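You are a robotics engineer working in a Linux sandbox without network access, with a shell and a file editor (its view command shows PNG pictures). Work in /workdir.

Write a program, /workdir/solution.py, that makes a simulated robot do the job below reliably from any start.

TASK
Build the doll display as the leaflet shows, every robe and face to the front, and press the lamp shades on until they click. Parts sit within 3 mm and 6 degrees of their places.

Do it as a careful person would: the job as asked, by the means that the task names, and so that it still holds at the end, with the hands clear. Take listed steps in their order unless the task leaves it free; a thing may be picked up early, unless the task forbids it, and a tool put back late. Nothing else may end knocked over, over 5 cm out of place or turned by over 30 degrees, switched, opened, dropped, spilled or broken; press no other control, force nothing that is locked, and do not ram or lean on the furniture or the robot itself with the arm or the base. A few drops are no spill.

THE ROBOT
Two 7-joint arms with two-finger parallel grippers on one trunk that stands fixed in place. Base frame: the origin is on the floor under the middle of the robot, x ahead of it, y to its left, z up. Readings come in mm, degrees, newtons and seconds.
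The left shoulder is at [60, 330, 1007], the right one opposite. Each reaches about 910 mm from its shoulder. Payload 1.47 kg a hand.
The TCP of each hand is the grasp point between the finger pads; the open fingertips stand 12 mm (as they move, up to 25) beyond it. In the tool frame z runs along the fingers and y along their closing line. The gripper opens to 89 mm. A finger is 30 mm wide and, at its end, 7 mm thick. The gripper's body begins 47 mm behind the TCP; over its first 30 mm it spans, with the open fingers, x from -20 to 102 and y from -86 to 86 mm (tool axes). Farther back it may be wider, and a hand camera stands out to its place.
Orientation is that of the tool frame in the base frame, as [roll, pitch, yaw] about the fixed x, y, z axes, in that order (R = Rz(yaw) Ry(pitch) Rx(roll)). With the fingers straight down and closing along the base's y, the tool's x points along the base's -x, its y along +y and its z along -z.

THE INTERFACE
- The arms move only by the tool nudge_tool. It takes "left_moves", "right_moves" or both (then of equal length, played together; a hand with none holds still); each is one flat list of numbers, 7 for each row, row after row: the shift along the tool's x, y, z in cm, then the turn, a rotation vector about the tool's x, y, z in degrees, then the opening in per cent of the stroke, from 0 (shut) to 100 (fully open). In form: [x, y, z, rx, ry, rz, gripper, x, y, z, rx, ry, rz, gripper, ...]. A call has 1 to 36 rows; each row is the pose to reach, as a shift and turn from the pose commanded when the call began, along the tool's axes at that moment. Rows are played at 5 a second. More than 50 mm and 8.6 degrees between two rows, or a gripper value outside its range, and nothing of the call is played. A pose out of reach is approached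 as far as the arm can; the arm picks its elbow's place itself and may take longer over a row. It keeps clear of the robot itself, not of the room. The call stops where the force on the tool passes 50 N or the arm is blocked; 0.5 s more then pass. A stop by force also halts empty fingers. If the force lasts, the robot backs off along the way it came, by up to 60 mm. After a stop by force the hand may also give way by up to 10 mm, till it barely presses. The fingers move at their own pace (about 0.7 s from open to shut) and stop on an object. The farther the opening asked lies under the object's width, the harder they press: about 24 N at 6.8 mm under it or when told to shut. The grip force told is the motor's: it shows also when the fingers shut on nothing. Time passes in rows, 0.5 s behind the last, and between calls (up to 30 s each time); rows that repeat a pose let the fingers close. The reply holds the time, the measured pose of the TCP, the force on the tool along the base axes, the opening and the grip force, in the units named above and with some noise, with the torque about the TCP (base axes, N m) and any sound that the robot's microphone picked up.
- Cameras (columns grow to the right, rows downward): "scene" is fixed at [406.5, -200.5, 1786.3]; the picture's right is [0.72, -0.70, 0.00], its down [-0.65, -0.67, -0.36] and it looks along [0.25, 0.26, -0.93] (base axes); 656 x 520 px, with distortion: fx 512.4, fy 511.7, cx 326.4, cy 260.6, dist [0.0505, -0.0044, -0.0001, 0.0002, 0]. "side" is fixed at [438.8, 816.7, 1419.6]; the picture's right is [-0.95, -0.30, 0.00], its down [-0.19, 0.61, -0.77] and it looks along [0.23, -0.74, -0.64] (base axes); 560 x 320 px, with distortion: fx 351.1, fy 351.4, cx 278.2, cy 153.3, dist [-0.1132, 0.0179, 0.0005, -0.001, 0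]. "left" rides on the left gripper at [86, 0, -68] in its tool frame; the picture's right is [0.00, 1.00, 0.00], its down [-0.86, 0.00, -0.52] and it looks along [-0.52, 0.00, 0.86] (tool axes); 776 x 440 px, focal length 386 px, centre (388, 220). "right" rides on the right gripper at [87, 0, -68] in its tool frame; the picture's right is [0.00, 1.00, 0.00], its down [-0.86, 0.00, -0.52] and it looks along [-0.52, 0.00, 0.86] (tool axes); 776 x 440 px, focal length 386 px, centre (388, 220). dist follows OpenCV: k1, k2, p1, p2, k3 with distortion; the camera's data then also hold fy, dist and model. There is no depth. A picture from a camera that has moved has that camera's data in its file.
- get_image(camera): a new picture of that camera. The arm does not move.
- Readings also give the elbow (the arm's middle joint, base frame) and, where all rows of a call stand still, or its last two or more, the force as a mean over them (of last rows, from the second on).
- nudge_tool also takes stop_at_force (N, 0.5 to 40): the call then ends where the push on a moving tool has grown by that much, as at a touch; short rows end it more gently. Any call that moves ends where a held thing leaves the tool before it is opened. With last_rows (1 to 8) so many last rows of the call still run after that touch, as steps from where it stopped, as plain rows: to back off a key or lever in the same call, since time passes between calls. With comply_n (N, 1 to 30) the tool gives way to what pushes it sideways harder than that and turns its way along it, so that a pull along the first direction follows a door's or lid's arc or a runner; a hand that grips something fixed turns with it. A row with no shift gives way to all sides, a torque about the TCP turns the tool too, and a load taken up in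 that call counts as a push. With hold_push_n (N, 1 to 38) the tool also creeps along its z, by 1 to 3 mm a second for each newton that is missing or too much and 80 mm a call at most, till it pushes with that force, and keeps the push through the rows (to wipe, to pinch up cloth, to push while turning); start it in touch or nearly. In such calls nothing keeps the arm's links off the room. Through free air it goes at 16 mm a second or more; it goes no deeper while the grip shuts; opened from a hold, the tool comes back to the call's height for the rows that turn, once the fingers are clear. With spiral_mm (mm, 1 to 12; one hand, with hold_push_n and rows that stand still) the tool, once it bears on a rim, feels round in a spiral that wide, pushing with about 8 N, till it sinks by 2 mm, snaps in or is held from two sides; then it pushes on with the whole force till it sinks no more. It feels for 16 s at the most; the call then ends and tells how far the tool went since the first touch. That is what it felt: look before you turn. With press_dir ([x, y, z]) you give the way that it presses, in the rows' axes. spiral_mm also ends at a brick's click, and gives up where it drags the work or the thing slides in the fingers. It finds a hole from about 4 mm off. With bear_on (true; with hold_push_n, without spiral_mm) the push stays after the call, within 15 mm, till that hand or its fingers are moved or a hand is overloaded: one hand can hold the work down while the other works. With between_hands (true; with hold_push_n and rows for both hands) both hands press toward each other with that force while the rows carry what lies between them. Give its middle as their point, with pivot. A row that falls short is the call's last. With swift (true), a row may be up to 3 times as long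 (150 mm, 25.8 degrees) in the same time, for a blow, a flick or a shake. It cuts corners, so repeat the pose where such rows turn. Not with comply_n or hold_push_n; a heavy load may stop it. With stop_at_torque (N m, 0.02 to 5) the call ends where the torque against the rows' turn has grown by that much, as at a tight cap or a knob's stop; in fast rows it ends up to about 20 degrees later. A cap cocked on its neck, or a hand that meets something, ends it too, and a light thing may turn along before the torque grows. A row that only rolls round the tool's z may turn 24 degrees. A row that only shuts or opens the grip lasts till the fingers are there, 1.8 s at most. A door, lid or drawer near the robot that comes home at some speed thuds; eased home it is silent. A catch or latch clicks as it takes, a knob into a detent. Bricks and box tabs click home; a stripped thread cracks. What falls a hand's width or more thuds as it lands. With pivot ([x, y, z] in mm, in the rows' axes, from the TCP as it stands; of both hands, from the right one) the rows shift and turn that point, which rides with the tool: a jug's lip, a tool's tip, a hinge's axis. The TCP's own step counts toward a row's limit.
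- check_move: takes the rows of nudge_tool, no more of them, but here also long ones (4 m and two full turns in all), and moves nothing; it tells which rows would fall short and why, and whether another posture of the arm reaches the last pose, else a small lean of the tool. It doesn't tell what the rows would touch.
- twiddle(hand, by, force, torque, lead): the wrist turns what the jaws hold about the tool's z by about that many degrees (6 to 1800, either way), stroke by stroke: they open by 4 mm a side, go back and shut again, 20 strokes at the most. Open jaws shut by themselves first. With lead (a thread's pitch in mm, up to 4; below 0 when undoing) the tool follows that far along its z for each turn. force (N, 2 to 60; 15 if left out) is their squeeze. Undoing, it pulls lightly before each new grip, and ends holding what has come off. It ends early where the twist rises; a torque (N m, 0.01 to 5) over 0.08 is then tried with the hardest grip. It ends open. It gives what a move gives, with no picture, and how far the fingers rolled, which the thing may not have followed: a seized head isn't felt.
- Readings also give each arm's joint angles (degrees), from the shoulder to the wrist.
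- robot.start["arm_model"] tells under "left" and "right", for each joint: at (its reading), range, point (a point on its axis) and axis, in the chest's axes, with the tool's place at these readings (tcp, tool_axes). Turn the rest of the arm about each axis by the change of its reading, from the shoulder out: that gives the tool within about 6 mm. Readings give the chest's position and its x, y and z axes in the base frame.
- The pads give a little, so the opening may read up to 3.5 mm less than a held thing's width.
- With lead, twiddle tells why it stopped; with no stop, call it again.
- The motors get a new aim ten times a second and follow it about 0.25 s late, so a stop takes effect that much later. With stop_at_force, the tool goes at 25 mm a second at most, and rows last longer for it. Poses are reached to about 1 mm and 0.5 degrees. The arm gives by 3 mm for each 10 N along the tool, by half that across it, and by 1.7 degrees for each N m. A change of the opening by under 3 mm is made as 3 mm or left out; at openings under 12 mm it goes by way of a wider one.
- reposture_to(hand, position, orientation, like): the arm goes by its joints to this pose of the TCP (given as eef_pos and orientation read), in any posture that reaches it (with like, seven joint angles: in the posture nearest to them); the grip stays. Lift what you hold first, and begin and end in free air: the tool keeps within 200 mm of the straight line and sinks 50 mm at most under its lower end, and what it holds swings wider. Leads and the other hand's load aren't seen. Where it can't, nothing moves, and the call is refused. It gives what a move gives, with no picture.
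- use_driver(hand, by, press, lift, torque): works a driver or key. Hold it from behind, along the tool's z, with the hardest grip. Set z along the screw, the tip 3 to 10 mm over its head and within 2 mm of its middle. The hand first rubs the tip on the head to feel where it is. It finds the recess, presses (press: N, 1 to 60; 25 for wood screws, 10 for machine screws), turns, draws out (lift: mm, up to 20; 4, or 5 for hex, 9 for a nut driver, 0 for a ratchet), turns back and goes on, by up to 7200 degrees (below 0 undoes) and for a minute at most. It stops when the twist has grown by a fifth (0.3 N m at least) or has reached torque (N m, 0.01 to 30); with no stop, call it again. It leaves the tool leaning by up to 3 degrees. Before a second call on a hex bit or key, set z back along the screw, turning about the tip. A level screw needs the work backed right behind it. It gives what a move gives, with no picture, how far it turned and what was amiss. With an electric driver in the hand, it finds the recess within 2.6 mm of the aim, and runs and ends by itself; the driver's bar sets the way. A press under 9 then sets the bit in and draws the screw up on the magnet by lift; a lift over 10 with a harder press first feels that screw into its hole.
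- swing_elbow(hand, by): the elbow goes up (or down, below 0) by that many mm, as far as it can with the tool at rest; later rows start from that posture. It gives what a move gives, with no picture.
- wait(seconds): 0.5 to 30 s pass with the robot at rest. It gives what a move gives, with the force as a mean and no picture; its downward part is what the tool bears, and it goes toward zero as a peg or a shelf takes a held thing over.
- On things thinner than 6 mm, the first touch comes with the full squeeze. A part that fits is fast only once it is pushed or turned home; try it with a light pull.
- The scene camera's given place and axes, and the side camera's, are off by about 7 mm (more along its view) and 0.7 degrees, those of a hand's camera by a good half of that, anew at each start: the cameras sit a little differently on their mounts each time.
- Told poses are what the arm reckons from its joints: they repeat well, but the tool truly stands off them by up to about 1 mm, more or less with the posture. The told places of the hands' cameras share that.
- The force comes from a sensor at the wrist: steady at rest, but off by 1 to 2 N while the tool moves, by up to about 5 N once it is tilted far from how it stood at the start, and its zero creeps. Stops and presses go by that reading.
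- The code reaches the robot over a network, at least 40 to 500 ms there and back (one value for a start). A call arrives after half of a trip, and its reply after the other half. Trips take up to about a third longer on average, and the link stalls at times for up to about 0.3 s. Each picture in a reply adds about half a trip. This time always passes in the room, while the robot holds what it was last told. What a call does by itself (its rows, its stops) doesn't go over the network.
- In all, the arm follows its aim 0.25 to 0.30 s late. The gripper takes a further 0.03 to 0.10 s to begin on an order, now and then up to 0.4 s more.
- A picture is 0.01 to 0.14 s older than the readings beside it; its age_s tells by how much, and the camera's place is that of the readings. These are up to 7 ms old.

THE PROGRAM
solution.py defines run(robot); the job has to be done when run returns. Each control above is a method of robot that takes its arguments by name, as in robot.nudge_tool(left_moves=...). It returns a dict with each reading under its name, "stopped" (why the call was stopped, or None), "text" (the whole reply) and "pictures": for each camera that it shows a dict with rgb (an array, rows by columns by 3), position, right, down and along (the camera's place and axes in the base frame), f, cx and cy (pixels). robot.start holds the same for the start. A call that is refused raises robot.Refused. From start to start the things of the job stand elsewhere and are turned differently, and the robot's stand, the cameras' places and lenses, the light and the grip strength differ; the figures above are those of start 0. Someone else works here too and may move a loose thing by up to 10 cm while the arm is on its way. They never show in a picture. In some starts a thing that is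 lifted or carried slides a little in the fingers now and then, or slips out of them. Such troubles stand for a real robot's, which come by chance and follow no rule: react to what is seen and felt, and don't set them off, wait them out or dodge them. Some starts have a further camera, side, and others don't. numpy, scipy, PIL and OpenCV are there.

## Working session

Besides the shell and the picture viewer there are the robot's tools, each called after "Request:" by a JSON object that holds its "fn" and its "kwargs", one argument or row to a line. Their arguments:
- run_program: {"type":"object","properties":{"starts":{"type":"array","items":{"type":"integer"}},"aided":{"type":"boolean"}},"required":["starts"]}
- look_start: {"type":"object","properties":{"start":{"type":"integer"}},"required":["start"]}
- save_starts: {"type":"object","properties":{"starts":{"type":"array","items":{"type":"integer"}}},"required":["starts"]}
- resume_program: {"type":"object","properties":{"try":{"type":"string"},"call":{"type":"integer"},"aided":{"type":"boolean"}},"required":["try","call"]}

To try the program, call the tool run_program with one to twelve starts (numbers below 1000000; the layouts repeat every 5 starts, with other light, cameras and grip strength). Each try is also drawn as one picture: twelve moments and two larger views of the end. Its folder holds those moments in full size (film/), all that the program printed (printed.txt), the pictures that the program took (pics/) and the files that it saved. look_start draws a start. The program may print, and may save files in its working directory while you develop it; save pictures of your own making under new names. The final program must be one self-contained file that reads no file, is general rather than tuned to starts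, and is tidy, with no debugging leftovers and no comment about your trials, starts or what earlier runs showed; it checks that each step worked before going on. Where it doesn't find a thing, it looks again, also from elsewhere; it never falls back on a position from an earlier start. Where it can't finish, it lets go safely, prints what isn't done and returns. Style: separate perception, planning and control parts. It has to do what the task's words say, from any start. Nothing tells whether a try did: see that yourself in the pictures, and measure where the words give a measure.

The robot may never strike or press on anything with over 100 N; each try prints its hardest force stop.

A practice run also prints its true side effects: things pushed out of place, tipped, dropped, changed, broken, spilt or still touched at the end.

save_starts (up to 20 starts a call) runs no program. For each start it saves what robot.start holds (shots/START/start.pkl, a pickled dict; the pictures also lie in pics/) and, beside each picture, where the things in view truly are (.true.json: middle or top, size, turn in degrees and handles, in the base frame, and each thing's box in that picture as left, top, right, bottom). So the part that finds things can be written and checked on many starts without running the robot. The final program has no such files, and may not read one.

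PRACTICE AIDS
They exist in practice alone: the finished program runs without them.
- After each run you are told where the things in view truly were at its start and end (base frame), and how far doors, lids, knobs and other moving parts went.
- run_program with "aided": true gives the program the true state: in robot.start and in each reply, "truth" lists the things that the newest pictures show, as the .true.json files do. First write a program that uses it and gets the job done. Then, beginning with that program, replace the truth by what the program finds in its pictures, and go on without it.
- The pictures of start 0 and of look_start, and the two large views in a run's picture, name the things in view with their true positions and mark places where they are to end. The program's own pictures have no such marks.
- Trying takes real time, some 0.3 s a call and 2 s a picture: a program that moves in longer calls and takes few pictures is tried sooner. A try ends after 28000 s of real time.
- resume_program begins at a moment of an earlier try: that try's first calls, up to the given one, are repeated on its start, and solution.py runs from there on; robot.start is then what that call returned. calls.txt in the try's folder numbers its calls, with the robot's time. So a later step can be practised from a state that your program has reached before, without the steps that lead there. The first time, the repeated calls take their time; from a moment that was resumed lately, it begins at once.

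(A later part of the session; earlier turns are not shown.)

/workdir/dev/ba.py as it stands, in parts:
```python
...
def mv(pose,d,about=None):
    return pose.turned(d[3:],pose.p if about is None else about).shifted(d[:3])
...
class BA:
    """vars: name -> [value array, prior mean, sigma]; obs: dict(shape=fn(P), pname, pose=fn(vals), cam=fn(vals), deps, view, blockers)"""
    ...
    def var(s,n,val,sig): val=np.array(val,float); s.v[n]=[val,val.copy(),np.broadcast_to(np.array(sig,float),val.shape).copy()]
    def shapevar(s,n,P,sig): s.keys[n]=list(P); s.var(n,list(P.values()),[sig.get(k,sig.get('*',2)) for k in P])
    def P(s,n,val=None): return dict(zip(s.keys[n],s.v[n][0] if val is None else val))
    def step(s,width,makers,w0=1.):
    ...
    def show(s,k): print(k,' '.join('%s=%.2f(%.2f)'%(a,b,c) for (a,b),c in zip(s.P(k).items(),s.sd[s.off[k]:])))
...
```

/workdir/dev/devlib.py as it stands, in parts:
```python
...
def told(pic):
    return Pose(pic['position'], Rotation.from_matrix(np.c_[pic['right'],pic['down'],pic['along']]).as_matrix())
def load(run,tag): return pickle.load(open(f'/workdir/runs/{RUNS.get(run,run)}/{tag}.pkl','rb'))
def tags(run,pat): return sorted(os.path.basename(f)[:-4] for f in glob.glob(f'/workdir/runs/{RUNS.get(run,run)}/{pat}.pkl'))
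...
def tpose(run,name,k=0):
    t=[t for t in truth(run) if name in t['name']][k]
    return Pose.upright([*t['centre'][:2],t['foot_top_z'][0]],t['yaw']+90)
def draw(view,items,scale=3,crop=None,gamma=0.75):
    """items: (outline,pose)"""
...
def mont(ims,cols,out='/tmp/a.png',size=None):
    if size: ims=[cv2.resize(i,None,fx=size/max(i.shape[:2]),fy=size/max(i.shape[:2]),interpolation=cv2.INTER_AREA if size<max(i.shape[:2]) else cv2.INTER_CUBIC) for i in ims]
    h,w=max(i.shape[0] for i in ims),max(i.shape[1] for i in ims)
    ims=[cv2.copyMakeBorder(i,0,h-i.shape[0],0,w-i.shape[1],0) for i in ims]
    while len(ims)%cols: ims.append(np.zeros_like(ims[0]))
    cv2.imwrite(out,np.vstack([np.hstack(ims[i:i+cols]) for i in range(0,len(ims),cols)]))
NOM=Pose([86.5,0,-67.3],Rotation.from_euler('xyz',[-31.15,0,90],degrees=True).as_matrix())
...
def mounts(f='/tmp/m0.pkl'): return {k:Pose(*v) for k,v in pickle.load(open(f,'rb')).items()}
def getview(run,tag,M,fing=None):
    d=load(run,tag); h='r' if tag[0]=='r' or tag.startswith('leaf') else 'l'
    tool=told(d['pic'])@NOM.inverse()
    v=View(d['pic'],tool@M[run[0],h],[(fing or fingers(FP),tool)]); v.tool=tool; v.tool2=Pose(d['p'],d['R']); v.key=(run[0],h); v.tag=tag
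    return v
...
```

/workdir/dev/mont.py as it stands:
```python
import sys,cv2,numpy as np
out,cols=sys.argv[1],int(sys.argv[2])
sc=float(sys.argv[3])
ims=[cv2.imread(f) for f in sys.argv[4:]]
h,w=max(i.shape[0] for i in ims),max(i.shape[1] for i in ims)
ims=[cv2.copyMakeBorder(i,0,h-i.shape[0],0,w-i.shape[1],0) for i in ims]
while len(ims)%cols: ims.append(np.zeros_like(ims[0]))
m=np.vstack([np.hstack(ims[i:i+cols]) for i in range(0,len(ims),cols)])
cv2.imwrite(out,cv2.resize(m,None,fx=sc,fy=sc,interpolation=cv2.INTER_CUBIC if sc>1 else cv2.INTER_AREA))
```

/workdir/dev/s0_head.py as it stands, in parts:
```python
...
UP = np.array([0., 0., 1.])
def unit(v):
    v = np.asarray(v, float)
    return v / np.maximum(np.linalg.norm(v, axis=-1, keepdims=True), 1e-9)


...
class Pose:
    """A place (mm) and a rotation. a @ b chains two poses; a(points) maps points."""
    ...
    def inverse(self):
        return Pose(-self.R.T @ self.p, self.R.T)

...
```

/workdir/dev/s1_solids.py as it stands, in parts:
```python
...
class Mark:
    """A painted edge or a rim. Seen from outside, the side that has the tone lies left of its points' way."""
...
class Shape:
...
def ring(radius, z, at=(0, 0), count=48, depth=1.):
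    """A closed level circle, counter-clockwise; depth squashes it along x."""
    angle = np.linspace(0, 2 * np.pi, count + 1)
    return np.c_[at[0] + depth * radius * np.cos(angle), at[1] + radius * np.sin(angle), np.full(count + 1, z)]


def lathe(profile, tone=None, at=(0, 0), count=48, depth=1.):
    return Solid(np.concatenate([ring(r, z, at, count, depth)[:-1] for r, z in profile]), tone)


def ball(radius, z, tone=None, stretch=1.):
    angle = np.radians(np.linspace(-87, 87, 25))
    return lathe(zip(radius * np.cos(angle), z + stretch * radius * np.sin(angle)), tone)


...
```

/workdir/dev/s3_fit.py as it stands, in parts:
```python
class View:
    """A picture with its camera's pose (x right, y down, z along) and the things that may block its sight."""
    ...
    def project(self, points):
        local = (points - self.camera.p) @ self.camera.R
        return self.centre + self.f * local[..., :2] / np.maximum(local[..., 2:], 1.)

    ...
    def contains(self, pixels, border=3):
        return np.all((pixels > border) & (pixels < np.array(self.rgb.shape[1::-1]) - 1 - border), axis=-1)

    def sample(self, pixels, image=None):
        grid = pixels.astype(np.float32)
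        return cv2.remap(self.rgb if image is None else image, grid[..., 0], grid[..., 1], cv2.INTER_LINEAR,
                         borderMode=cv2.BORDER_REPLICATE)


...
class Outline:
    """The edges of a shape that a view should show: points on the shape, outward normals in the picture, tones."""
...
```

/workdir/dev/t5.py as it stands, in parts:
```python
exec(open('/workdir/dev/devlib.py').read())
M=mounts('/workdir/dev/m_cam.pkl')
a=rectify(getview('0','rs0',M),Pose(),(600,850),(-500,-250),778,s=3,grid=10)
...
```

Request:
{"fn": "run_program", "kwargs": {
  "starts": [0],
  "aided": true
}}

```text
start 0: the program ran to its end; ended at 384 s after 263 calls; force stops 0; side effects: none; picture: runs/008_start0/film.png
truly, at the start (base frame, mm): black dais middle [715.0, 64.0, 755.0], turned -92.0 degrees; red step middle [560.0, 69.0, 765.0], turned -80.0 degrees; gold screen leaf middle [724.0, 365.0, 823.0], turned -2.0 degrees; gold screen leaf middle [723.0, 320.0, 823.0], turned -2.0 degrees; gold screen leaf middle [722.0, 267.0, 823.0], turned -2.0 degrees; blue doll body middle [823.0, -136.0, 763.0], turned -93.0 degrees; tall-hatted doll head middle [694.0, -215.0, 779.0], turned -94.0 degrees; purple doll body middle [571.0, -243.0, 763.0], turned -109.0 degrees; crowned doll head middle [690.0, -159.0, 773.0], turned -76.0 degrees; pink doll body middle [827.0, -226.0, 760.0], turned -59.0 degrees; bare doll head middle [747.0, -240.0, 771.0], turned -103.0 degrees; yellow doll body middle [557.0, -154.0, 760.0], turned -117.0 degrees; bare doll head middle [741.0, -128.0, 771.0], turned -67.0 degrees; green doll body middle [551.0, -315.0, 760.0], turned -94.0 degrees; bare doll head middle [744.0, -184.0, 771.0], turned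 -85.0 degrees; black lamp stem middle [594.0, 355.0, 785.0], turned -90.0 degrees
truly, at the end (base frame, mm): black dais middle [715.0, 64.0, 755.0], turned -92.0 degrees; red step middle [560.0, 69.0, 765.0], turned -80.0 degrees; gold screen leaf middle [724.0, 365.0, 823.0], turned -2.0 degrees; gold screen leaf middle [723.0, 320.0, 823.0], turned -2.0 degrees; gold screen leaf middle [722.0, 267.0, 823.0], turned -2.0 degrees; blue doll body middle [823.0, -136.0, 763.0], turned -93.0 degrees; tall-hatted doll head middle [693.0, -215.0, 779.0], turned -111.0 degrees; purple doll body middle [572.0, -244.0, 763.0], turned -109.0 degrees; crowned doll head middle [690.0, -158.0, 773.0], turned -64.0 degrees; pink doll body middle [827.0, -226.0, 760.0], turned -59.0 degrees; bare doll head middle [747.0, -240.0, 771.0], turned -104.0 degrees; yellow doll body middle [557.0, -154.0, 760.0], turned -117.0 degrees; bare doll head middle [740.0, -128.0, 771.0], turned -67.0 degrees; green doll body middle [530.0, -305.0, 760.0], turned -142.0 degrees; bare doll head middle [743.0, -184.0, 771.0], turned -85.0 degrees; black lamp stem middle [593.0, 356.0, 785.0], turned -90.0 degrees
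20.4 1086.8]
refused 1 left [ 473.3  189.6 1084. ] [ 496.2  -20.4 1086.8]
refused 2 left [ 485.    84.5 1085.6] [ 496.2  -20.4 1086.8]
refused 0 left [ 485.    84.5 1085.6] [ 496.9  -40.8 1048.1]
refused 1 left [ 485.    84.5 1085.6] [ 490.9   21.8 1066.9]
refused 1 left [ 491.5   21.9 1067.7] [ 496.9  -40.8 1048.1]
refused 0 right [ 498.5 -135.  1138.6] [ 688.6 -215.2  903.8]
  stop stopped in row 11 (right hand): the force on the tool change
 down [-0.1  0.3 -0.4] [-0.1  0.3  0.3]
crown at [-0.1  0.2  0.7]
 closed 24.0 24.0 [0.2 0.2 0.2]
 lifted 23.2 24.0 [-0.1  0.4 -0.7]
refused 0 right [ 683.9 -158.8  904. ] [ 498.5 -135.5 1138.4]
refused 0 left [ 449.7  400.2 1079.6] [ 496.2  -20.4 1086.8]
refused 1 left [ 472.5  189.4 1083.1] [ 496.2  -20.4 1086.8]
refused 2 left [ 484.    84.5 1084.9] [ 496.2  -20.4 1086.8]
refused 0 left [ 484.    84.5 1084.9] [ 496.9  -40.8 1048.1]
refused 1 left [ 484.    84.5 1084.9] [ 490.4   21.8 1066.5]
refused 1 left [ 490.2   21.5 1066.4] [ 496.9  -40.8 1048.1]
refused 0 right [ 498.4 -135.8 1138.6] [ 684.  -158.9  904.9]
  stop stopped in row 8 (right hand): the force on the tool changed
 down [-0.1  0.3 13.3] [-0.3  0.9 -0.1]
stem at [-0.1  0.4 -0.2]
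 closed 12.0 24.2 [-0.8 -0.7 -1. ]
 lifted 12.0 24.0 [-1.5  0.  -1.9]
refused 0 left [573.  355.3 905.5] [ 494.7  149.7 1126.2]
refused 1 left [573.  355.3 905.5] [ 533.9  252.5 1015.9]
refused 2 left [573.  355.3 905.5] [553.4 303.9 960.7]
refused 0 right [ 449.6 -400.2 1080.1] [ 496.2   20.4 1086.8]
refused 1 right [ 472.8 -190.1 1083.7] [ 496.2   20.4 1086.8]
refused 2 right [ 484.9  -85.  1085.1] [ 496.2   20.4 1086.8]
refused 0 right [ 484.9  -85.  1085.1] [ 496.9   40.8 1048.1]
refused 1 right [ 484.9  -85.  1085.1] [ 490.9  -22.1 1066.6]
refused 1 right [ 491.4  -22.3 1067.2] [ 496.9   40.8 1048.1]
  stop stopped in row 12 (left hand): the force on the tool changed
 down [-0.6 -0.1 -0.4] [-0.9 -0.6 -0.7]
tree at [ 0.1 -0.4 -0.3]
 closed 37.2 24.2 [-0.9 -1.3 -1.1]
 lifted 37.2 23.7 [-1.2 -1.3 -0.7]
refused 0 right [ 449.8 -400.3 1080.4] [ 496.2   20.4 1086.8]
refused 1 right [ 472.8 -189.6 1083.4] [ 496.2   20.4 1086.8]
refused 2 right [ 484.8  -84.8 1085.3] [ 496.2   20.4 1086.8]
refused 0 right [ 484.8  -84.8 1085.3] [ 496.9   40.8 1048.1]
refused 1 right [ 484.8  -84.8 1085.3] [ 490.8  -22.  1066.7]
refused 1 right [ 491.3  -22.4 1067.2] [ 496.9   40.8 1048.1]
  stop stopped in row 11 (left hand): the force on the tool changed
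 down [ 0.3  0.7 -0.5] [-1.2 -1.  -0.9]
```

```bash
cd /workdir; r=runs/008_start0; grep -v refused $r/printed.txt | cut -c1-100 | head -32; ls $r/*.png | tr '\n' ' '; python3 dev/mont.py /tmp/a.png 3 0.65 $r/*_side1.png $r/{small,crown,hat}_own.png
```

```text
big at [-0.2  0.   0.5]
 closed 49.6 23.6 [-1.9  0.   6.2]
 lifted 49.6 23.1 [-0.3  0.  -0.5]
  stop stopped in row 12 (right hand): the force on the tool change
 down [ 0.5 -1.2  0.3] [-0.1  0.   0.2]
small at [-0.4  0.  -0.2]
 closed 43.2 23.6 [ 0.  -1.1  3.3]
 lifted 43.2 23.6 [ 0.   0.2 -0.6]
  stop stopped in row 4 (right hand): the held thing left the tool;
  stop stopped in row 7 (right hand): the force on the tool changed
 down [ 0.5  0.3 25.8] [-0.6  0.  -0.2]
shade at [ 0.8 -0.1  0.4]
 closed 34.4 23.6 [-0.2  0.2  0.3]
 lifted 34.4 24.0 [-0.2  0.1  0.4]
  stop stopped in row 12 (right hand): the force on the tool change
 down [-0.6 -0.2  0.1] [-0.1  0.1  0.1]
bare at [ 0.5  0.9 -0.2]
 closed 24.4 24.9 [ 0.5  0.6 -0.2]
 lifted 24.4 24.0 [-0.1  0.6 -0.7]
  stop stopped in row 12 (right hand): the force on the tool change
 down [ 0.  -0.7 -0.5] [-0.3  0.7 -0.1]
hat at [ 0.2 -0.6 -0.8]
 closed 24.8 23.2 [ 0.   0.  -0.2]
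 lifted 24.8 24.1 [ 0.1  0.3 -0.2]
  stop stopped in row 11 (right hand): the force on the tool change
 down [-0.1  0.3 -0.4] [-0.1  0.3  0.3]
crown at [-0.1  0.2  0.7]
 closed 24.0 24.0 [0.2 0.2 0.2]
 lifted 23.2 24.0 [-0.1  0.4 -0.7]
  stop stopped in row 8 (right hand): the force on the tool changed
 down [-0.1  0.3 13.3] [-0.3  0.9 -0.1]
stem at [-0.1  0.4 -0.2]
runs/008_start0/bare_own.png runs/008_start0/bare_side1.png runs/008_start0/big_own.png runs/008_start0/big_side1.png runs/008_start0/crown_own.png runs/008_start0/crown_side1.png runs/008_start0/film.png runs/008_start0/hand_o0.png runs/008_start0/hand_o30.png runs/008_start0/hand_o60.png runs/008_start0/hand_o88.png runs/008_start0/hand_s0.png runs/008_start0/hand_s30.png runs/008_start0/hand_s60.png runs/008_start0/hand_s88.png runs/008_start0/hand_t0.png runs/008_start0/hand_t1.png runs/008_start0/hand_t2.png runs/008_start0/hat_own.png runs/008_start0/hat_side1.png runs/008_start0/shade_own.png runs/008_start0/shade_side1.png runs/008_start0/small_own.png runs/008_start0/small_side1.png runs/008_start0/stem_own.png runs/008_start0/stem_side1.png runs/008_start0/tree_own.png runs/008_start0/tree_side1.png 
```

View /tmp/a.png

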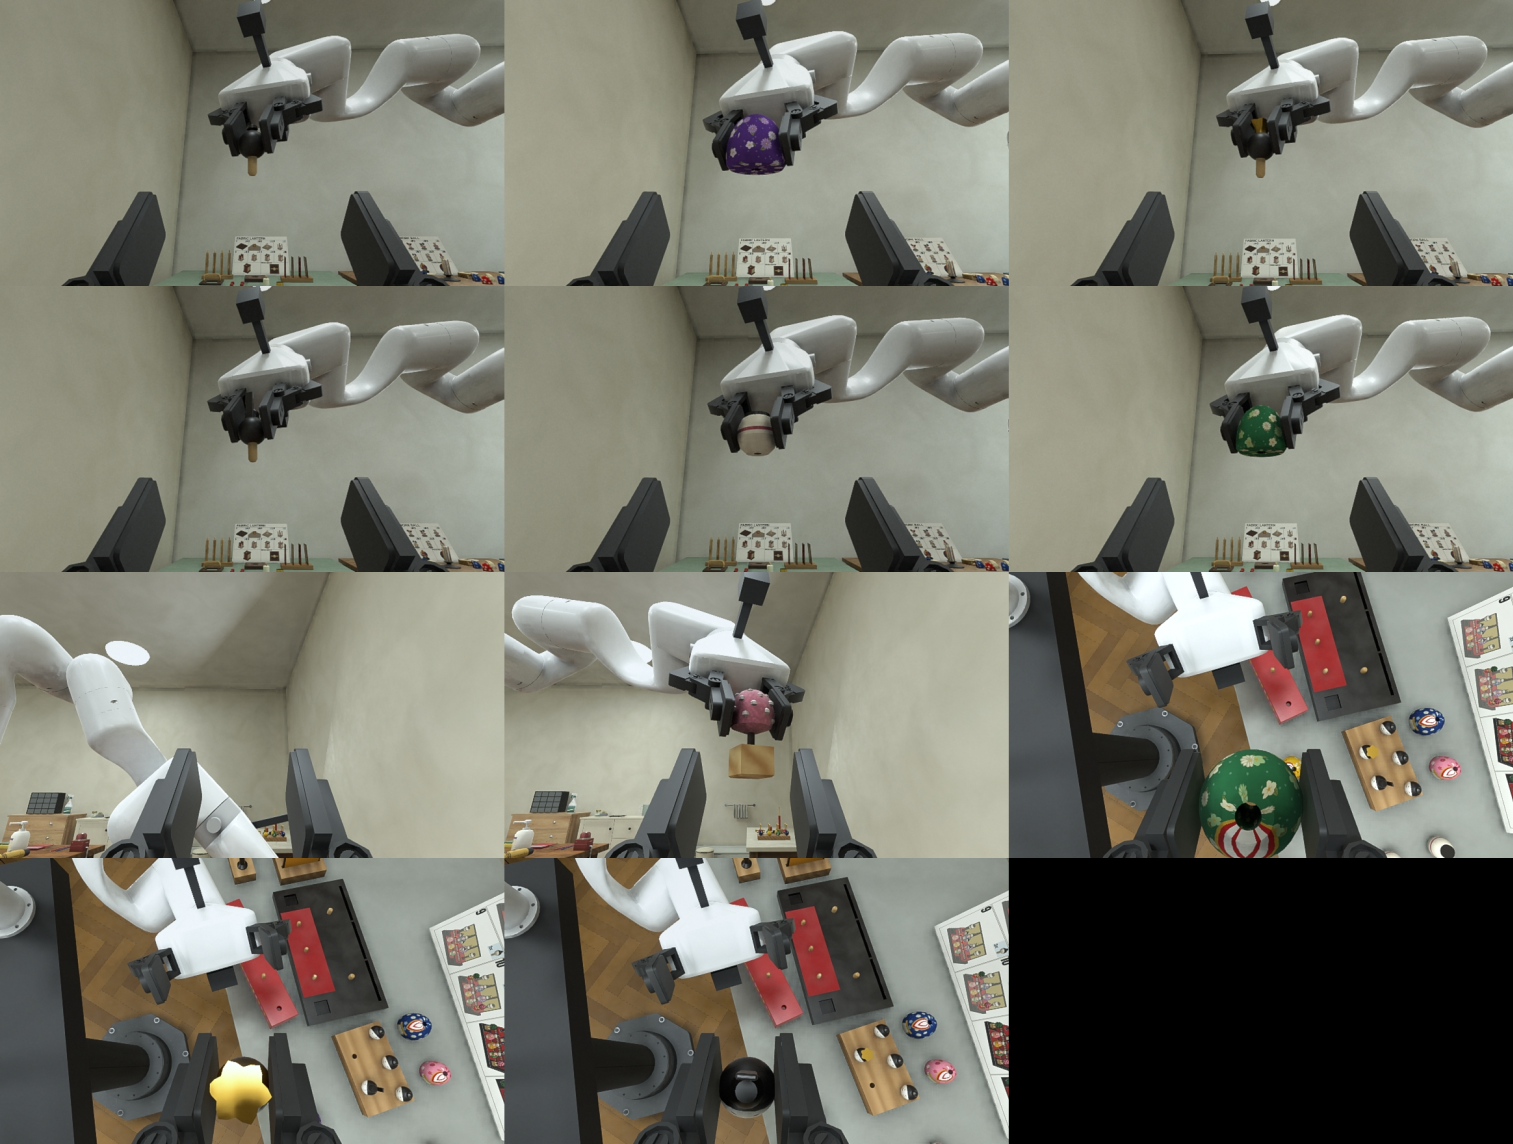

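```bash
cd /workdir; cat > dev/t7.py <<'E'
exec(open('/workdir/dev/devlib.py').read())
M=mounts('/workdir/dev/m_cam.pkl')
def tipz(w): return 12.3+12.7*(1-(w/88.8)**2)
def side(v,c,zr,w=35,s=9):
    d=c-v.camera.p; d[2]=0; d=unit(d); r=np.cross(d,UP)
    Z,U=np.meshgrid(np.arange(zr[1],zr[0],-1/s),np.arange(-w,w,1/s),indexing='ij')
    im=v.sample(v.project(c+U[...,None]*r+Z[...,None]*UP))[...,::-1]
    im=(255*(im/255)**.55).astype(np.uint8)
    for z in range(int(np.ceil(zr[0]/5))*5,zr[1],5):
        for u in range(-w,w,5): cv2.circle(im,(int((u+w)*s),int((zr[1]-z)*s)),2 if z==0 or u==0 else 1,(255,255,0),-1)
        cv2.putText(im,str(z),(0,int((zr[1]-z)*s)+4),0,.4,(0,0,255),1)
    print('elev',np.degrees(np.arcsin(unit(c-v.camera.p)[2])).round(1),np.linalg.norm(c-v.camera.p))
    return im
ims=[]
for n,w,cx,cz,zr in (('big',51,-2,14,(-30,35)),('small',44,-3,12,(-30,35)),('shade',36,-3,12,(-30,35)),('bare',25,-9,7,(-35,30)),('crown',25,-9,7,(-35,30)),('tree',36,0,14,(-55,20))):
    d=load('008_start0',n+'_side1'); h='l' if n!='tree' else 'r'
    v=View(d['pic'],told(d['pic'])@NOM.inverse()@M['0',h]); o=Pose(d['other']['p'],d['other']['R'])
    ims.append(side(v,o([cx,0,tipz(w)-cz]),zr,30,8))
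mont(ims,3)
E
python3 dev/t7.py
```

```text
elev 18.9 220.63826648876517
elev 18.9 220.53729006688903
elev 18.7 220.87547359620197
elev 18.5 220.39736004266484
elev 18.8 220.94312622281146
elev 19.1 198.60540495260176
```

View /tmp/a.png

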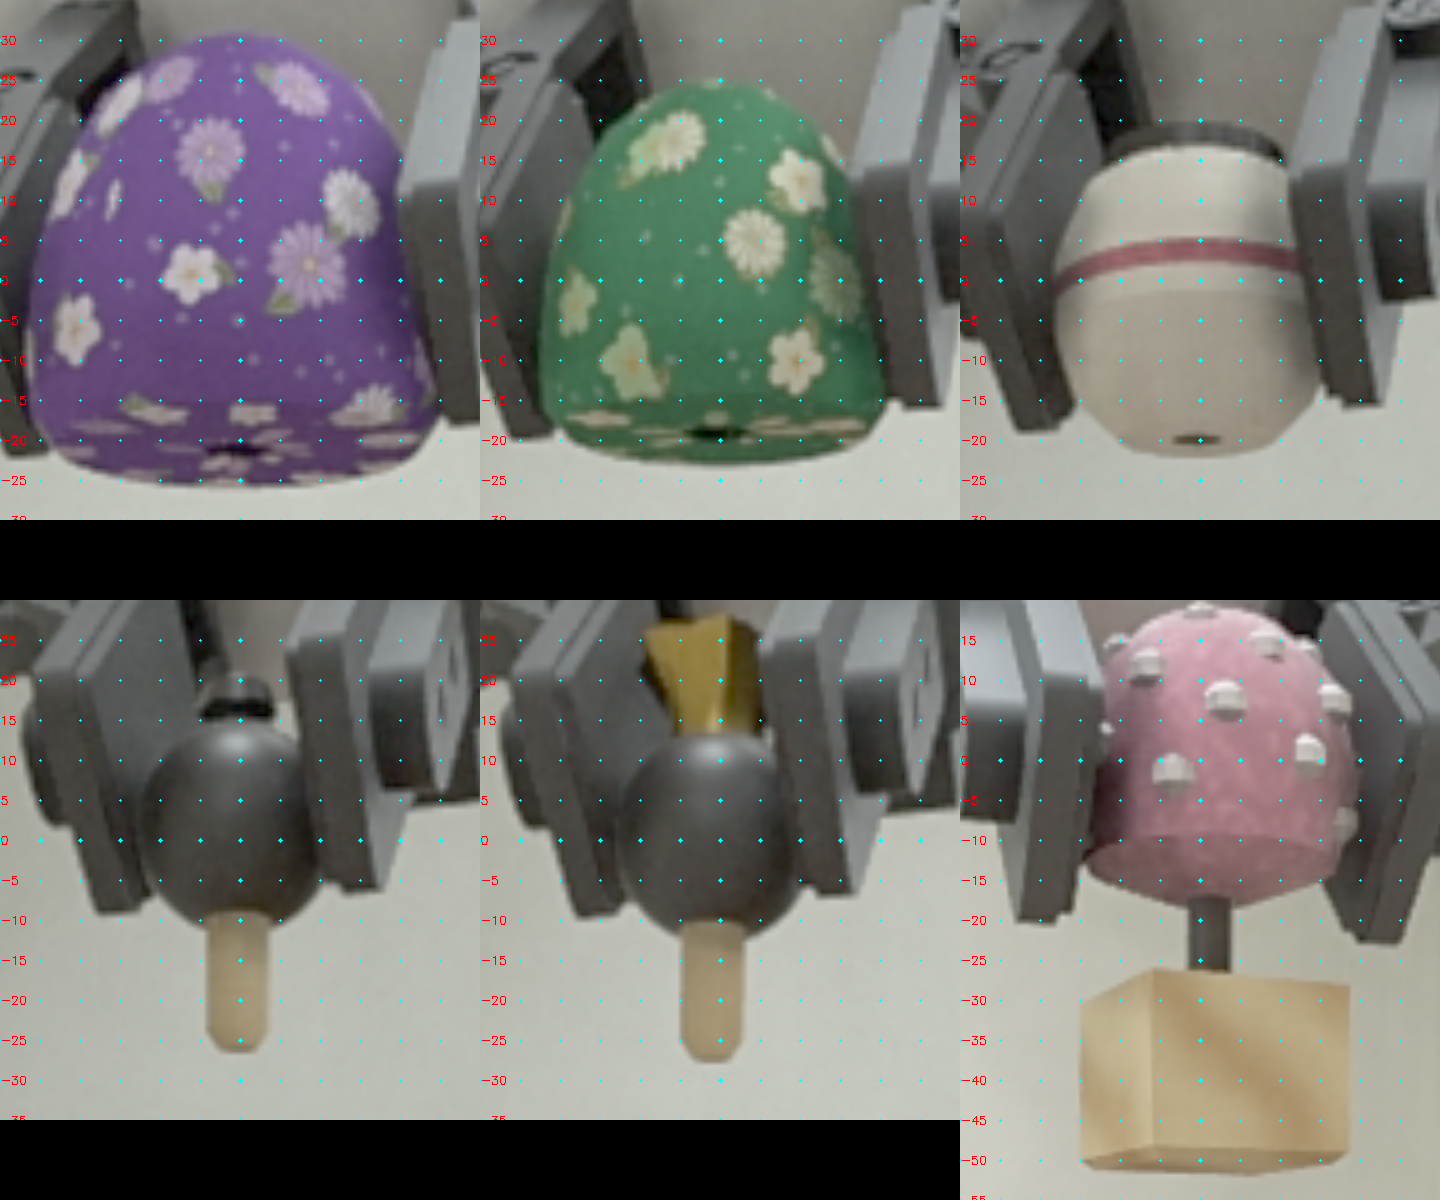

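```bash
cd /workdir; cat > dev/t8.py <<'E'
exec(open('/workdir/dev/ba.py').read())
M=mounts('/workdir/dev/m_cam.pkl'); B=BA()
ZS=np.array([0,.04,.12,.25,.4,.55,.7,.8,.88,.95,1])
R0=[.94,.98,1,.99,.95,.88,.76,.64,.51,.35,.19]
def body(P):
    return Shape([lathe([(P['r%d'%i],z*P['h']) for i,z in enumerate(ZS)],ANY,depth=P['d'])],[Mark(ring(P['hr'],P['h'],count=24),UP,DARK)])
for n,r,h in (('big',26,47),('small',22,40)):
    B.shapevar(n,dict({'r%d'%i:r*v for i,v in enumerate(R0)},h=h,d=.95,hr=4.4),{'*':.7,'d':.03})
def head(P,kind):
    S=[ball(P['r'],P['z'],ANY,P['s'])]
    if kind=='bare': S+=[lathe([(P['kr']*np.cos(a),P['kz']+P['kr']*np.sin(a)) for a in np.radians(np.linspace(-87,87,13))],ANY,(P['kx'],0),24)]
    if kind=='hat': S+=[lathe([(P['r0'],P['z0']),(P['r1'],P['z1'])],DARK,(P['kx'],0),24),box((P['x0'],P['x1']),(-P['w'],P['w']),(40,P['z2']),DARK)]
    if kind=='crown': S+=[lathe([(P['r0'],38),(P['r1'],P['z1'])],None,(0,0),24)]
    return Shape(S)
B.shapevar('bare',dict(r=12.5,z=27,s=1,kr=4.5,kz=41.5,kx=1),{'s':.05})
B.shapevar('hat',dict(r=12.5,z=27,s=1,r0=6.5,z0=37,r1=4.5,z1=47,kx=0,x0=4,x1=5.5,w=3,z2=63),{'s':.05})
B.shapevar('crown',dict(r=12.5,z=27,s=1,r0=6,r1=11,z1=50),{'s':.05})
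mk=dict(big=body,small=body,bare=lambda P:head(P,'bare'),hat=lambda P:head(P,'hat'),crown=lambda P:head(P,'crown'))
for run in '01234':
    VS=[getview(run,t,M) for t in tags(run,'r[hbp]?')+tags(run,'rs?')]
    th=[(c,0,k) for c,k in (('blue','big'),('purple','big'),('pink','small'),('yellow','small'),('green','small'),('hat','hat'),('crown','crown'))]+[('bare',i,'bare') for i in range(3)]
    P0={(n,k):(mk[s](B.P(s)),tpose(run,n,k)) for n,k,s in th}
    for n,k,s in th:
        key=(run,n,k); S,p0=P0[n,k]; B.var(key,np.zeros(6),[2,2,.2]+([.1,.1,.5] if s in('big','small') else [2,2,.5]))
        bl=[v for kk,v in P0.items() if kk!=(n,k)]
        for v in VS:
            if np.linalg.norm(v.camera.p-p0.p)>330 or len(Outline(S,p0,v,bl).points)<25: continue
            if ('v',run,v.tag) not in B.v: B.var(('v',run,v.tag),np.zeros(6),[.3]*3+[.05]*3)
            B.obs.append(dict(shape=s,view=v,blockers=bl,cam=lambda V,c=v.camera,kv=('v',run,v.tag):mv(c,V[kv]),pose=lambda V,p0=p0,key=key:mv(p0,V[key]),deps=[key,('v',run,v.tag)],name=(run,v.tag,n),spacing=3))
for w in (4,3,2,2,1.5,1,1,.7,.7,.5): r=B.step(w,mk)
print(r)
for k in mk: B.show(k)
for run in '01234': print(run,*[B.v[k][0][:5].round(1) for k in B.v if k[0]==run])
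pickle.dump({k:(o['at'].p,o['at'].R) for o in B.obs for k in [o['deps'][0]]},open('/tmp/poses8.pkl','wb'))
pickle.dump({k:B.P(k) for k in mk},open('/tmp/P8.pkl','wb'))
ims=[draw(o['view'],[(o['ol'],o['at'])],5,8) for o in B.obs if o['name'][0]=='2' and o['name'][1] in('rh0','rh1','rh2') and len(o['ol'].points)>30]
mont(ims[:24],6,size=260)
E
time python3 dev/t8.py
```

```text
[0.89 0.36]
big r0=23.72(0.31) r1=25.10(0.07) r2=25.55(0.08) r3=25.87(0.05) r4=25.34(0.04) r5=23.88(0.05) r6=21.11(0.07) r7=16.60(0.48) r8=12.84(0.27) r9=8.90(0.64) r10=4.94(0.70) h=46.35(0.14) d=1.00(0.00) hr=4.14(0.03)
small r0=20.05(0.20) r1=21.16(0.06) r2=21.82(0.05) r3=21.88(0.05) r4=21.48(0.05) r5=20.28(0.05) r6=18.08(0.05) r7=14.59(0.15) r8=11.20(0.47) r9=7.40(0.53) r10=4.18(0.70) h=39.38(0.11) d=1.00(0.00) hr=4.15(0.02)
bare r=12.61(0.02) z=26.50(0.12) s=1.02(0.01) kr=4.78(0.03) kz=40.78(0.14) kx=0.84(0.13)
hat r=12.64(0.02) z=26.52(0.15) s=1.02(0.01) r0=6.23(0.05) z0=36.89(0.17) r1=5.39(0.09) z1=44.43(0.26) kx=-0.00(0.09) x0=5.32(0.15) x1=6.70(0.17) w=3.19(0.05) z2=62.25(0.19)
crown r=12.62(0.04) z=26.58(0.17) s=1.01(0.01) r0=6.00(2.00) r1=11.00(2.00) z1=50.00(2.00)
0 [ 1.3  0.8 -0.   0.  -0. ] [1.4 0.7 0.1 0.  0. ] [ 1.   0.8 -0.   0.   0. ] [ 0.8  0.8 -0.   0.   0. ] [ 0.8  0.6  0.  -0.   0. ] [ 0.3  0.8  0.  -0.1  0.4] [ 1.   0.6  0.  -0.2  0.4] [ 1.4  1.4 -0.   1.2 -0.8] [ 0.9  0.4  0.1 -0.5 -0.8] [ 1.   1.3 -0.   1.3 -0.4]
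1 [ 0.5  1.1 -0.  -0.  -0. ] [-0.4  0.8  0.1  0.  -0. ] [-0.3  1.1  0.   0.   0. ] [-0.2  0.4 -0.  -0.   0. ] [-0.1  0.7  0.1 -0.   0. ] [-0.5  1.  -0.1 -0.2  0.6] [-0.4  0.8 -0.1 -0.5 -0.3] [-1.   1.  -0.1 -0.2  0.6] [-0.2  0.4 -0.1 -0.9  0.4] [-1.1  0.7 -0.1 -0.6  0.4]
2 [ 1.2  1.6  0.  -0.   0. ] [1.1 0.9 0.  0.  0. ] [1.6 0.6 0.  0.  0. ] [0.9 1.  0.1 0.  0. ] [ 1.5  1.   0.  -0.   0. ] [0.5 0.7 0.1 0.  0.5] [ 1.   0.6  0.1 -0.3  0.4] [0.6 1.2 0.1 0.  0. ] [ 0.6  1.1  0.1 -0.3 -0.2] [0.9 1.2 0.1 0.1 0.5]
3 [ 1.  -0.6 -0.  -0.   0. ] [ 0.4 -0.7  0.   0.  -0. ] [ 1.5 -0.6  0.   0.   0. ] [ 0.7 -0.4 -0.   0.  -0. ] [ 1.  -1.2  0.1 -0.   0. ] [ 0.4 -0.5 -0.  -0.2  0.5] [ 0.5 -0.3  0.   0.1  0.2] [ 0.7 -0.9  0.  -1.1  0.1] [ 0.8 -0.6 -0.  -0.6  0. ] [ 0.8 -1.  -0.  -1.5 -0.1]
4 [ 0.3  1.8 -0.   0.  -0. ] [-0.1  1.4  0.1  0.  -0. ] [-0.2  1.  -0.  -0.   0. ] [-0.   0.8  0.   0.   0. ] [ 0.   1.1  0.1 -0.   0. ] [-0.3  0.9 -0.  -0.1  0.5] [-0.5  0.7 -0.  -0.4 -0.2] [-1.   1.4 -0.  -0.1  0.4] [-1.   1.2 -0.  -0.3  0.2] [-0.8  1.5 -0.   0.1  0.9]
real	0m7.913s
user	0m8.935s
sys	0m0.511s
```

View /tmp/a.png

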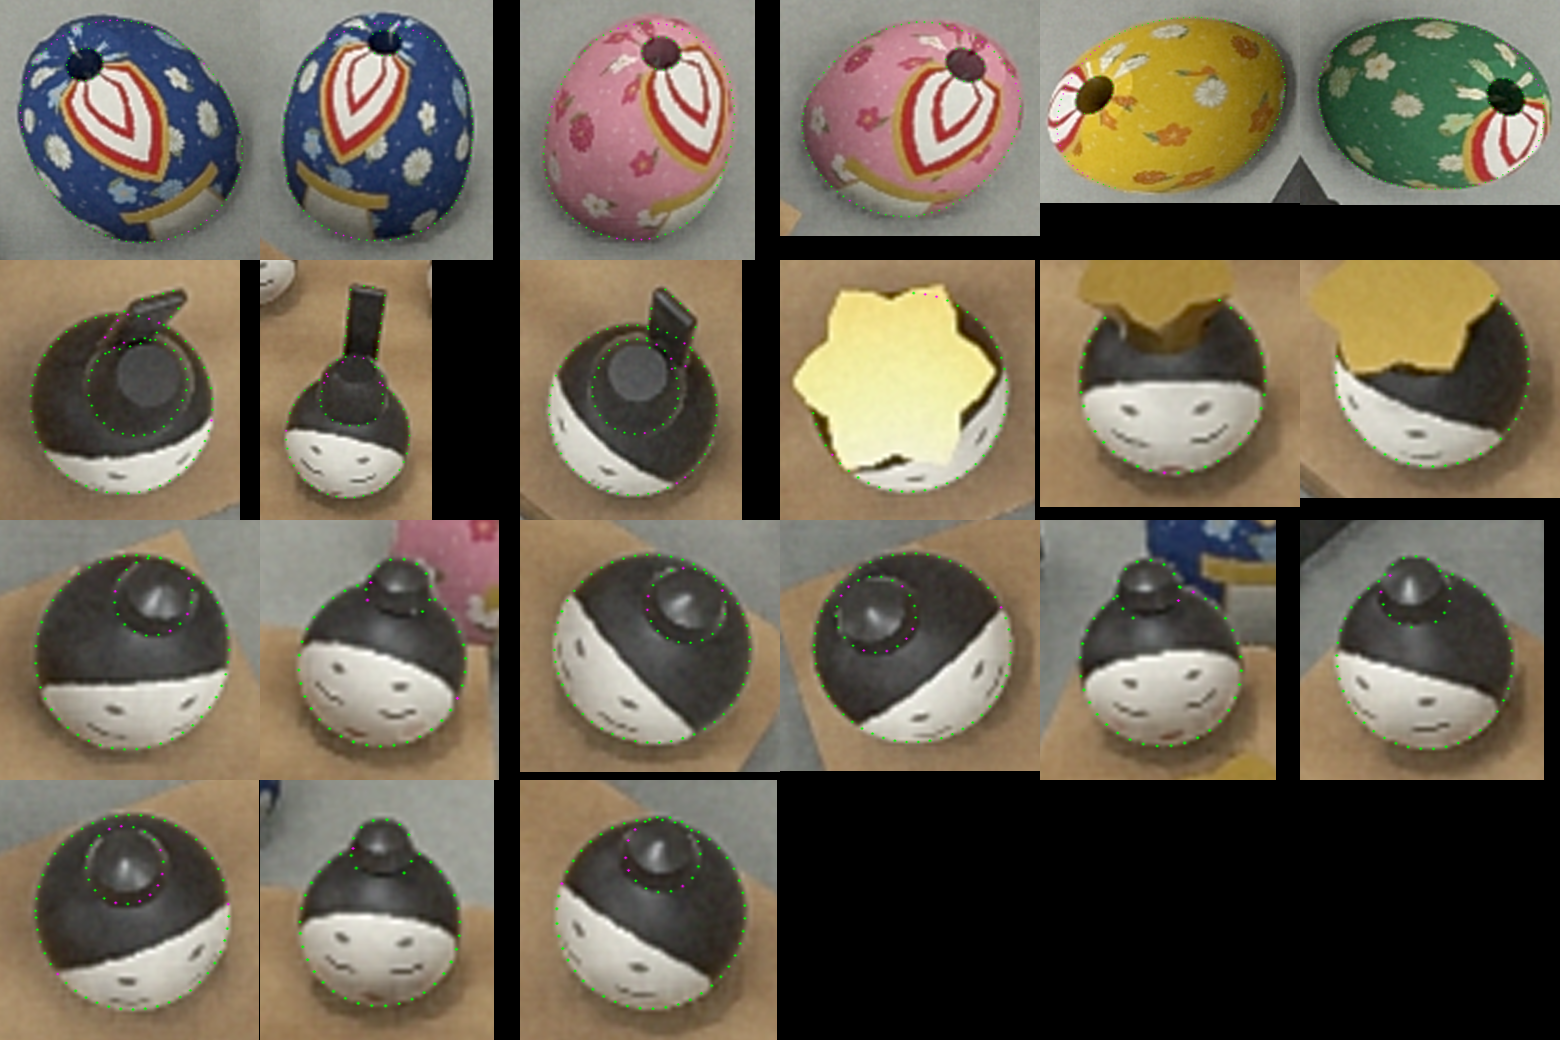

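```bash
cd /workdir; cat > dev/t9.py <<'E'
exec(open('/workdir/dev/devlib.py').read())
M=mounts('/workdir/dev/m_cam.pkl'); PO=pickle.load(open('/tmp/poses8.pkl','rb'))
def unwrap(names,surf,A,E):
    acc=0;wt=0
    a,e=np.meshgrid(np.radians(A),E); pts,nrm=surf(a,e)
    for run in '01234':
        VS=[getview(run,t,M) for t in tags(run,'r[hbp]?')]
        for n,k in names:
            pose=Pose(*PO[run,n,k])
            for v in VS:
                w=pose(pts); px=v.project(w); d=v.camera.p-w; f=np.sum(nrm@pose.R.T*unit(d),-1)
                ok=v.contains(px)&(f>.3)&(np.linalg.norm(d,axis=-1)<230)&(px[...,1]<290)
                ww=(ok*f**2)[...,None]; acc=acc+ww*v.sample(px); wt=wt+ww
    im=(255*(acc/np.maximum(wt,1e-6)/255)**.7).astype(np.uint8)[...,::-1].copy()
    for i,x in enumerate(A):
        for j,y in enumerate(E):
            if abs(x%10)<1e-6 and abs(y%10)<1e-6:
                cv2.circle(im,(i,j),1,(255,255,0),-1)
                if x==-100: cv2.putText(im,'%d'%y,(i,j),0,.4,(0,255,0),1)
                if y==-20 and x%20==0: cv2.putText(im,'%d'%x,(i-8,j+12),0,.35,(0,255,0),1)
    return im
def dome(R,h):
    def f(a,e):
        e=np.radians(e); r=R*np.cos(e); z=.25*h+.75*h*np.sin(e)
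        return np.dstack([-r*np.cos(a),-r*np.sin(a),z]),unit(np.dstack([-np.cos(e)*np.cos(a)/R,-np.cos(e)*np.sin(a)/R,np.sin(e)/(.75*h)]))
    return f
def sph(a,e):
    e=np.radians(e); n=np.dstack([-np.cos(e)*np.cos(a),-np.cos(e)*np.sin(a),np.sin(e)]); return n*[12.5,12.5,12.8]+[0,0,26.5],n
A=np.arange(-110,110,1/3).round(6)
ims=[unwrap([('blue',0),('purple',0)],dome(26,47),A,np.arange(90,-30,-1/4)),unwrap([('pink',0),('green',0),('yellow',0)],dome(22,40),A,np.arange(90,-30,-1/4)),
 unwrap([('bare',0),('bare',1),('bare',2)],sph,A,np.arange(70,-50,-1/4)),unwrap([('hat',0)],sph,A,np.arange(70,-50,-1/4))]
mont(ims,2)
E
time python3 dev/t9.py
```

```text
real	0m13.998s
user	0m14.172s
sys	0m0.351s
```

View /tmp/a.png

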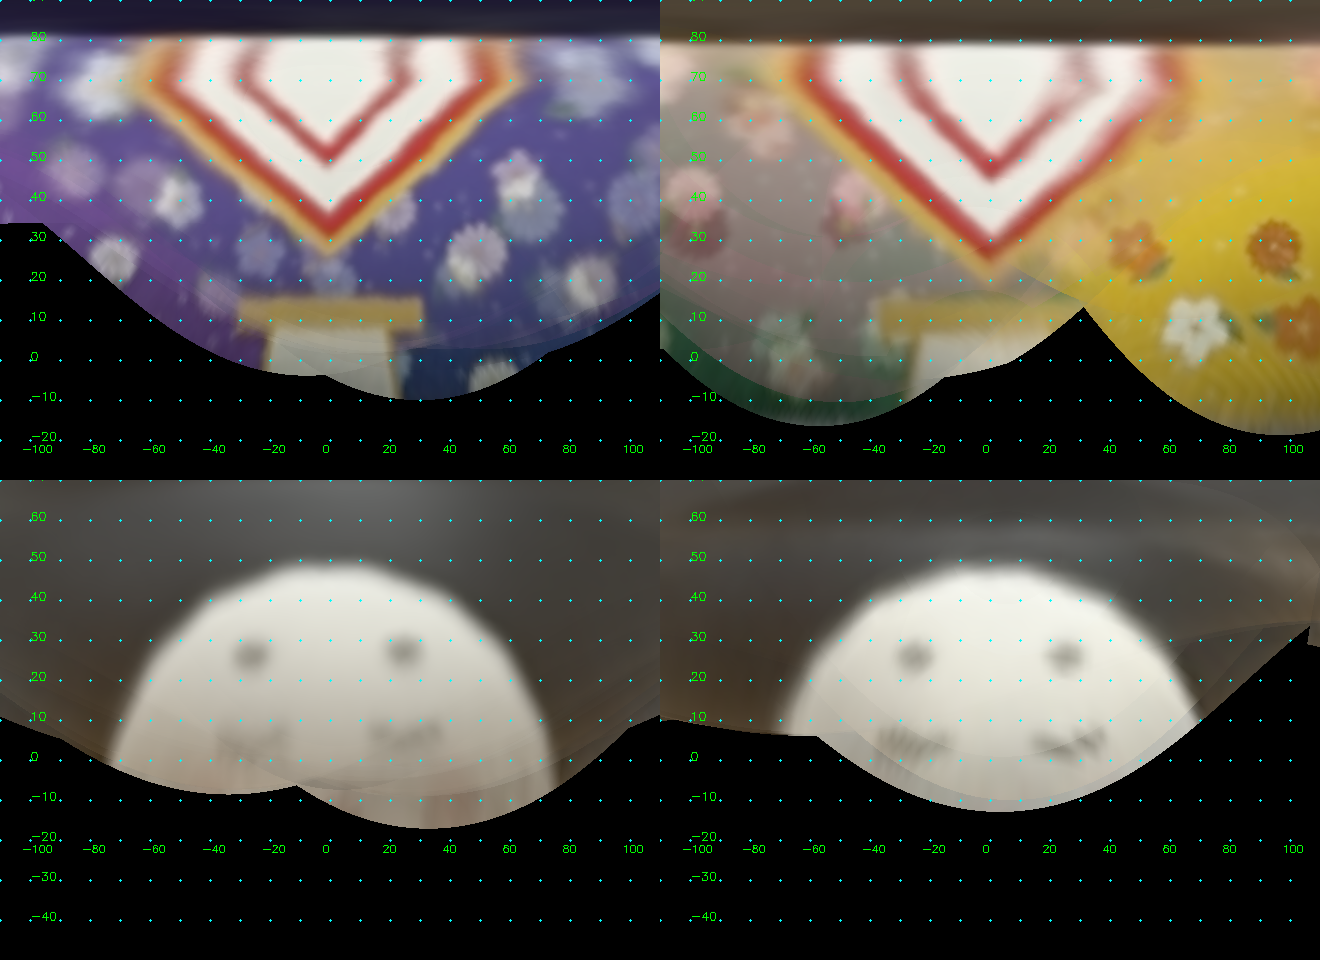

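```bash
cd /workdir; cat > dev/t10.py <<'E'
exec(open('/workdir/dev/devlib.py').read())
M=mounts('/workdir/dev/m_cam.pkl')
def plane(tag,ax,at,ur=(-110,130),zr=(-260,40),s=2.6):
    d=load('008_start0',tag); v=View(d['pic'],told(d['pic'])@NOM.inverse()@M['0','l']); o=Pose(d['other']['p'],d['other']['R'])
    print(tag,'eye in tool',o.inverse()(v.camera.p))
    Z,U=np.meshgrid(np.arange(zr[0],zr[1],1/s),np.arange(ur[0],ur[1],1/s),indexing='ij')
    P=np.dstack([U,0*U+at,Z]) if ax=='x' else np.dstack([0*U+at,U,Z])
    im=(255*(v.sample(v.project(o(P)))[...,::-1]/255)**.6).astype(np.uint8)
    for z in range(zr[0],zr[1],10):
        for u in range(ur[0],ur[1],10): cv2.circle(im,(int((u-ur[0])*s),int((z-zr[0])*s)),2 if z%50==0 and u%50==0 else 1,(255,255,0) if u else (0,0,255),-1)
        if z%50==0: cv2.putText(im,str(z),(0,int((z-zr[0])*s)+4),0,.4,(0,0,255),1)
    return im
mont([plane('hand_s88','x',0),plane('hand_s0','x',0),plane('hand_t1','y',0,(-120,120)),plane('hand_t2','y',-40,(-120,120))],2)
E
python3 dev/t10.py
```

```text
hand_s88 eye in tool [  40.07 -326.17 -146.09]
hand_s0 eye in tool [  40.07 -326.27 -146.09]
hand_t1 eye in tool [ 324.25  -48.15 -145.48]
hand_t2 eye in tool [-328.33  -19.55 -145.23]
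```

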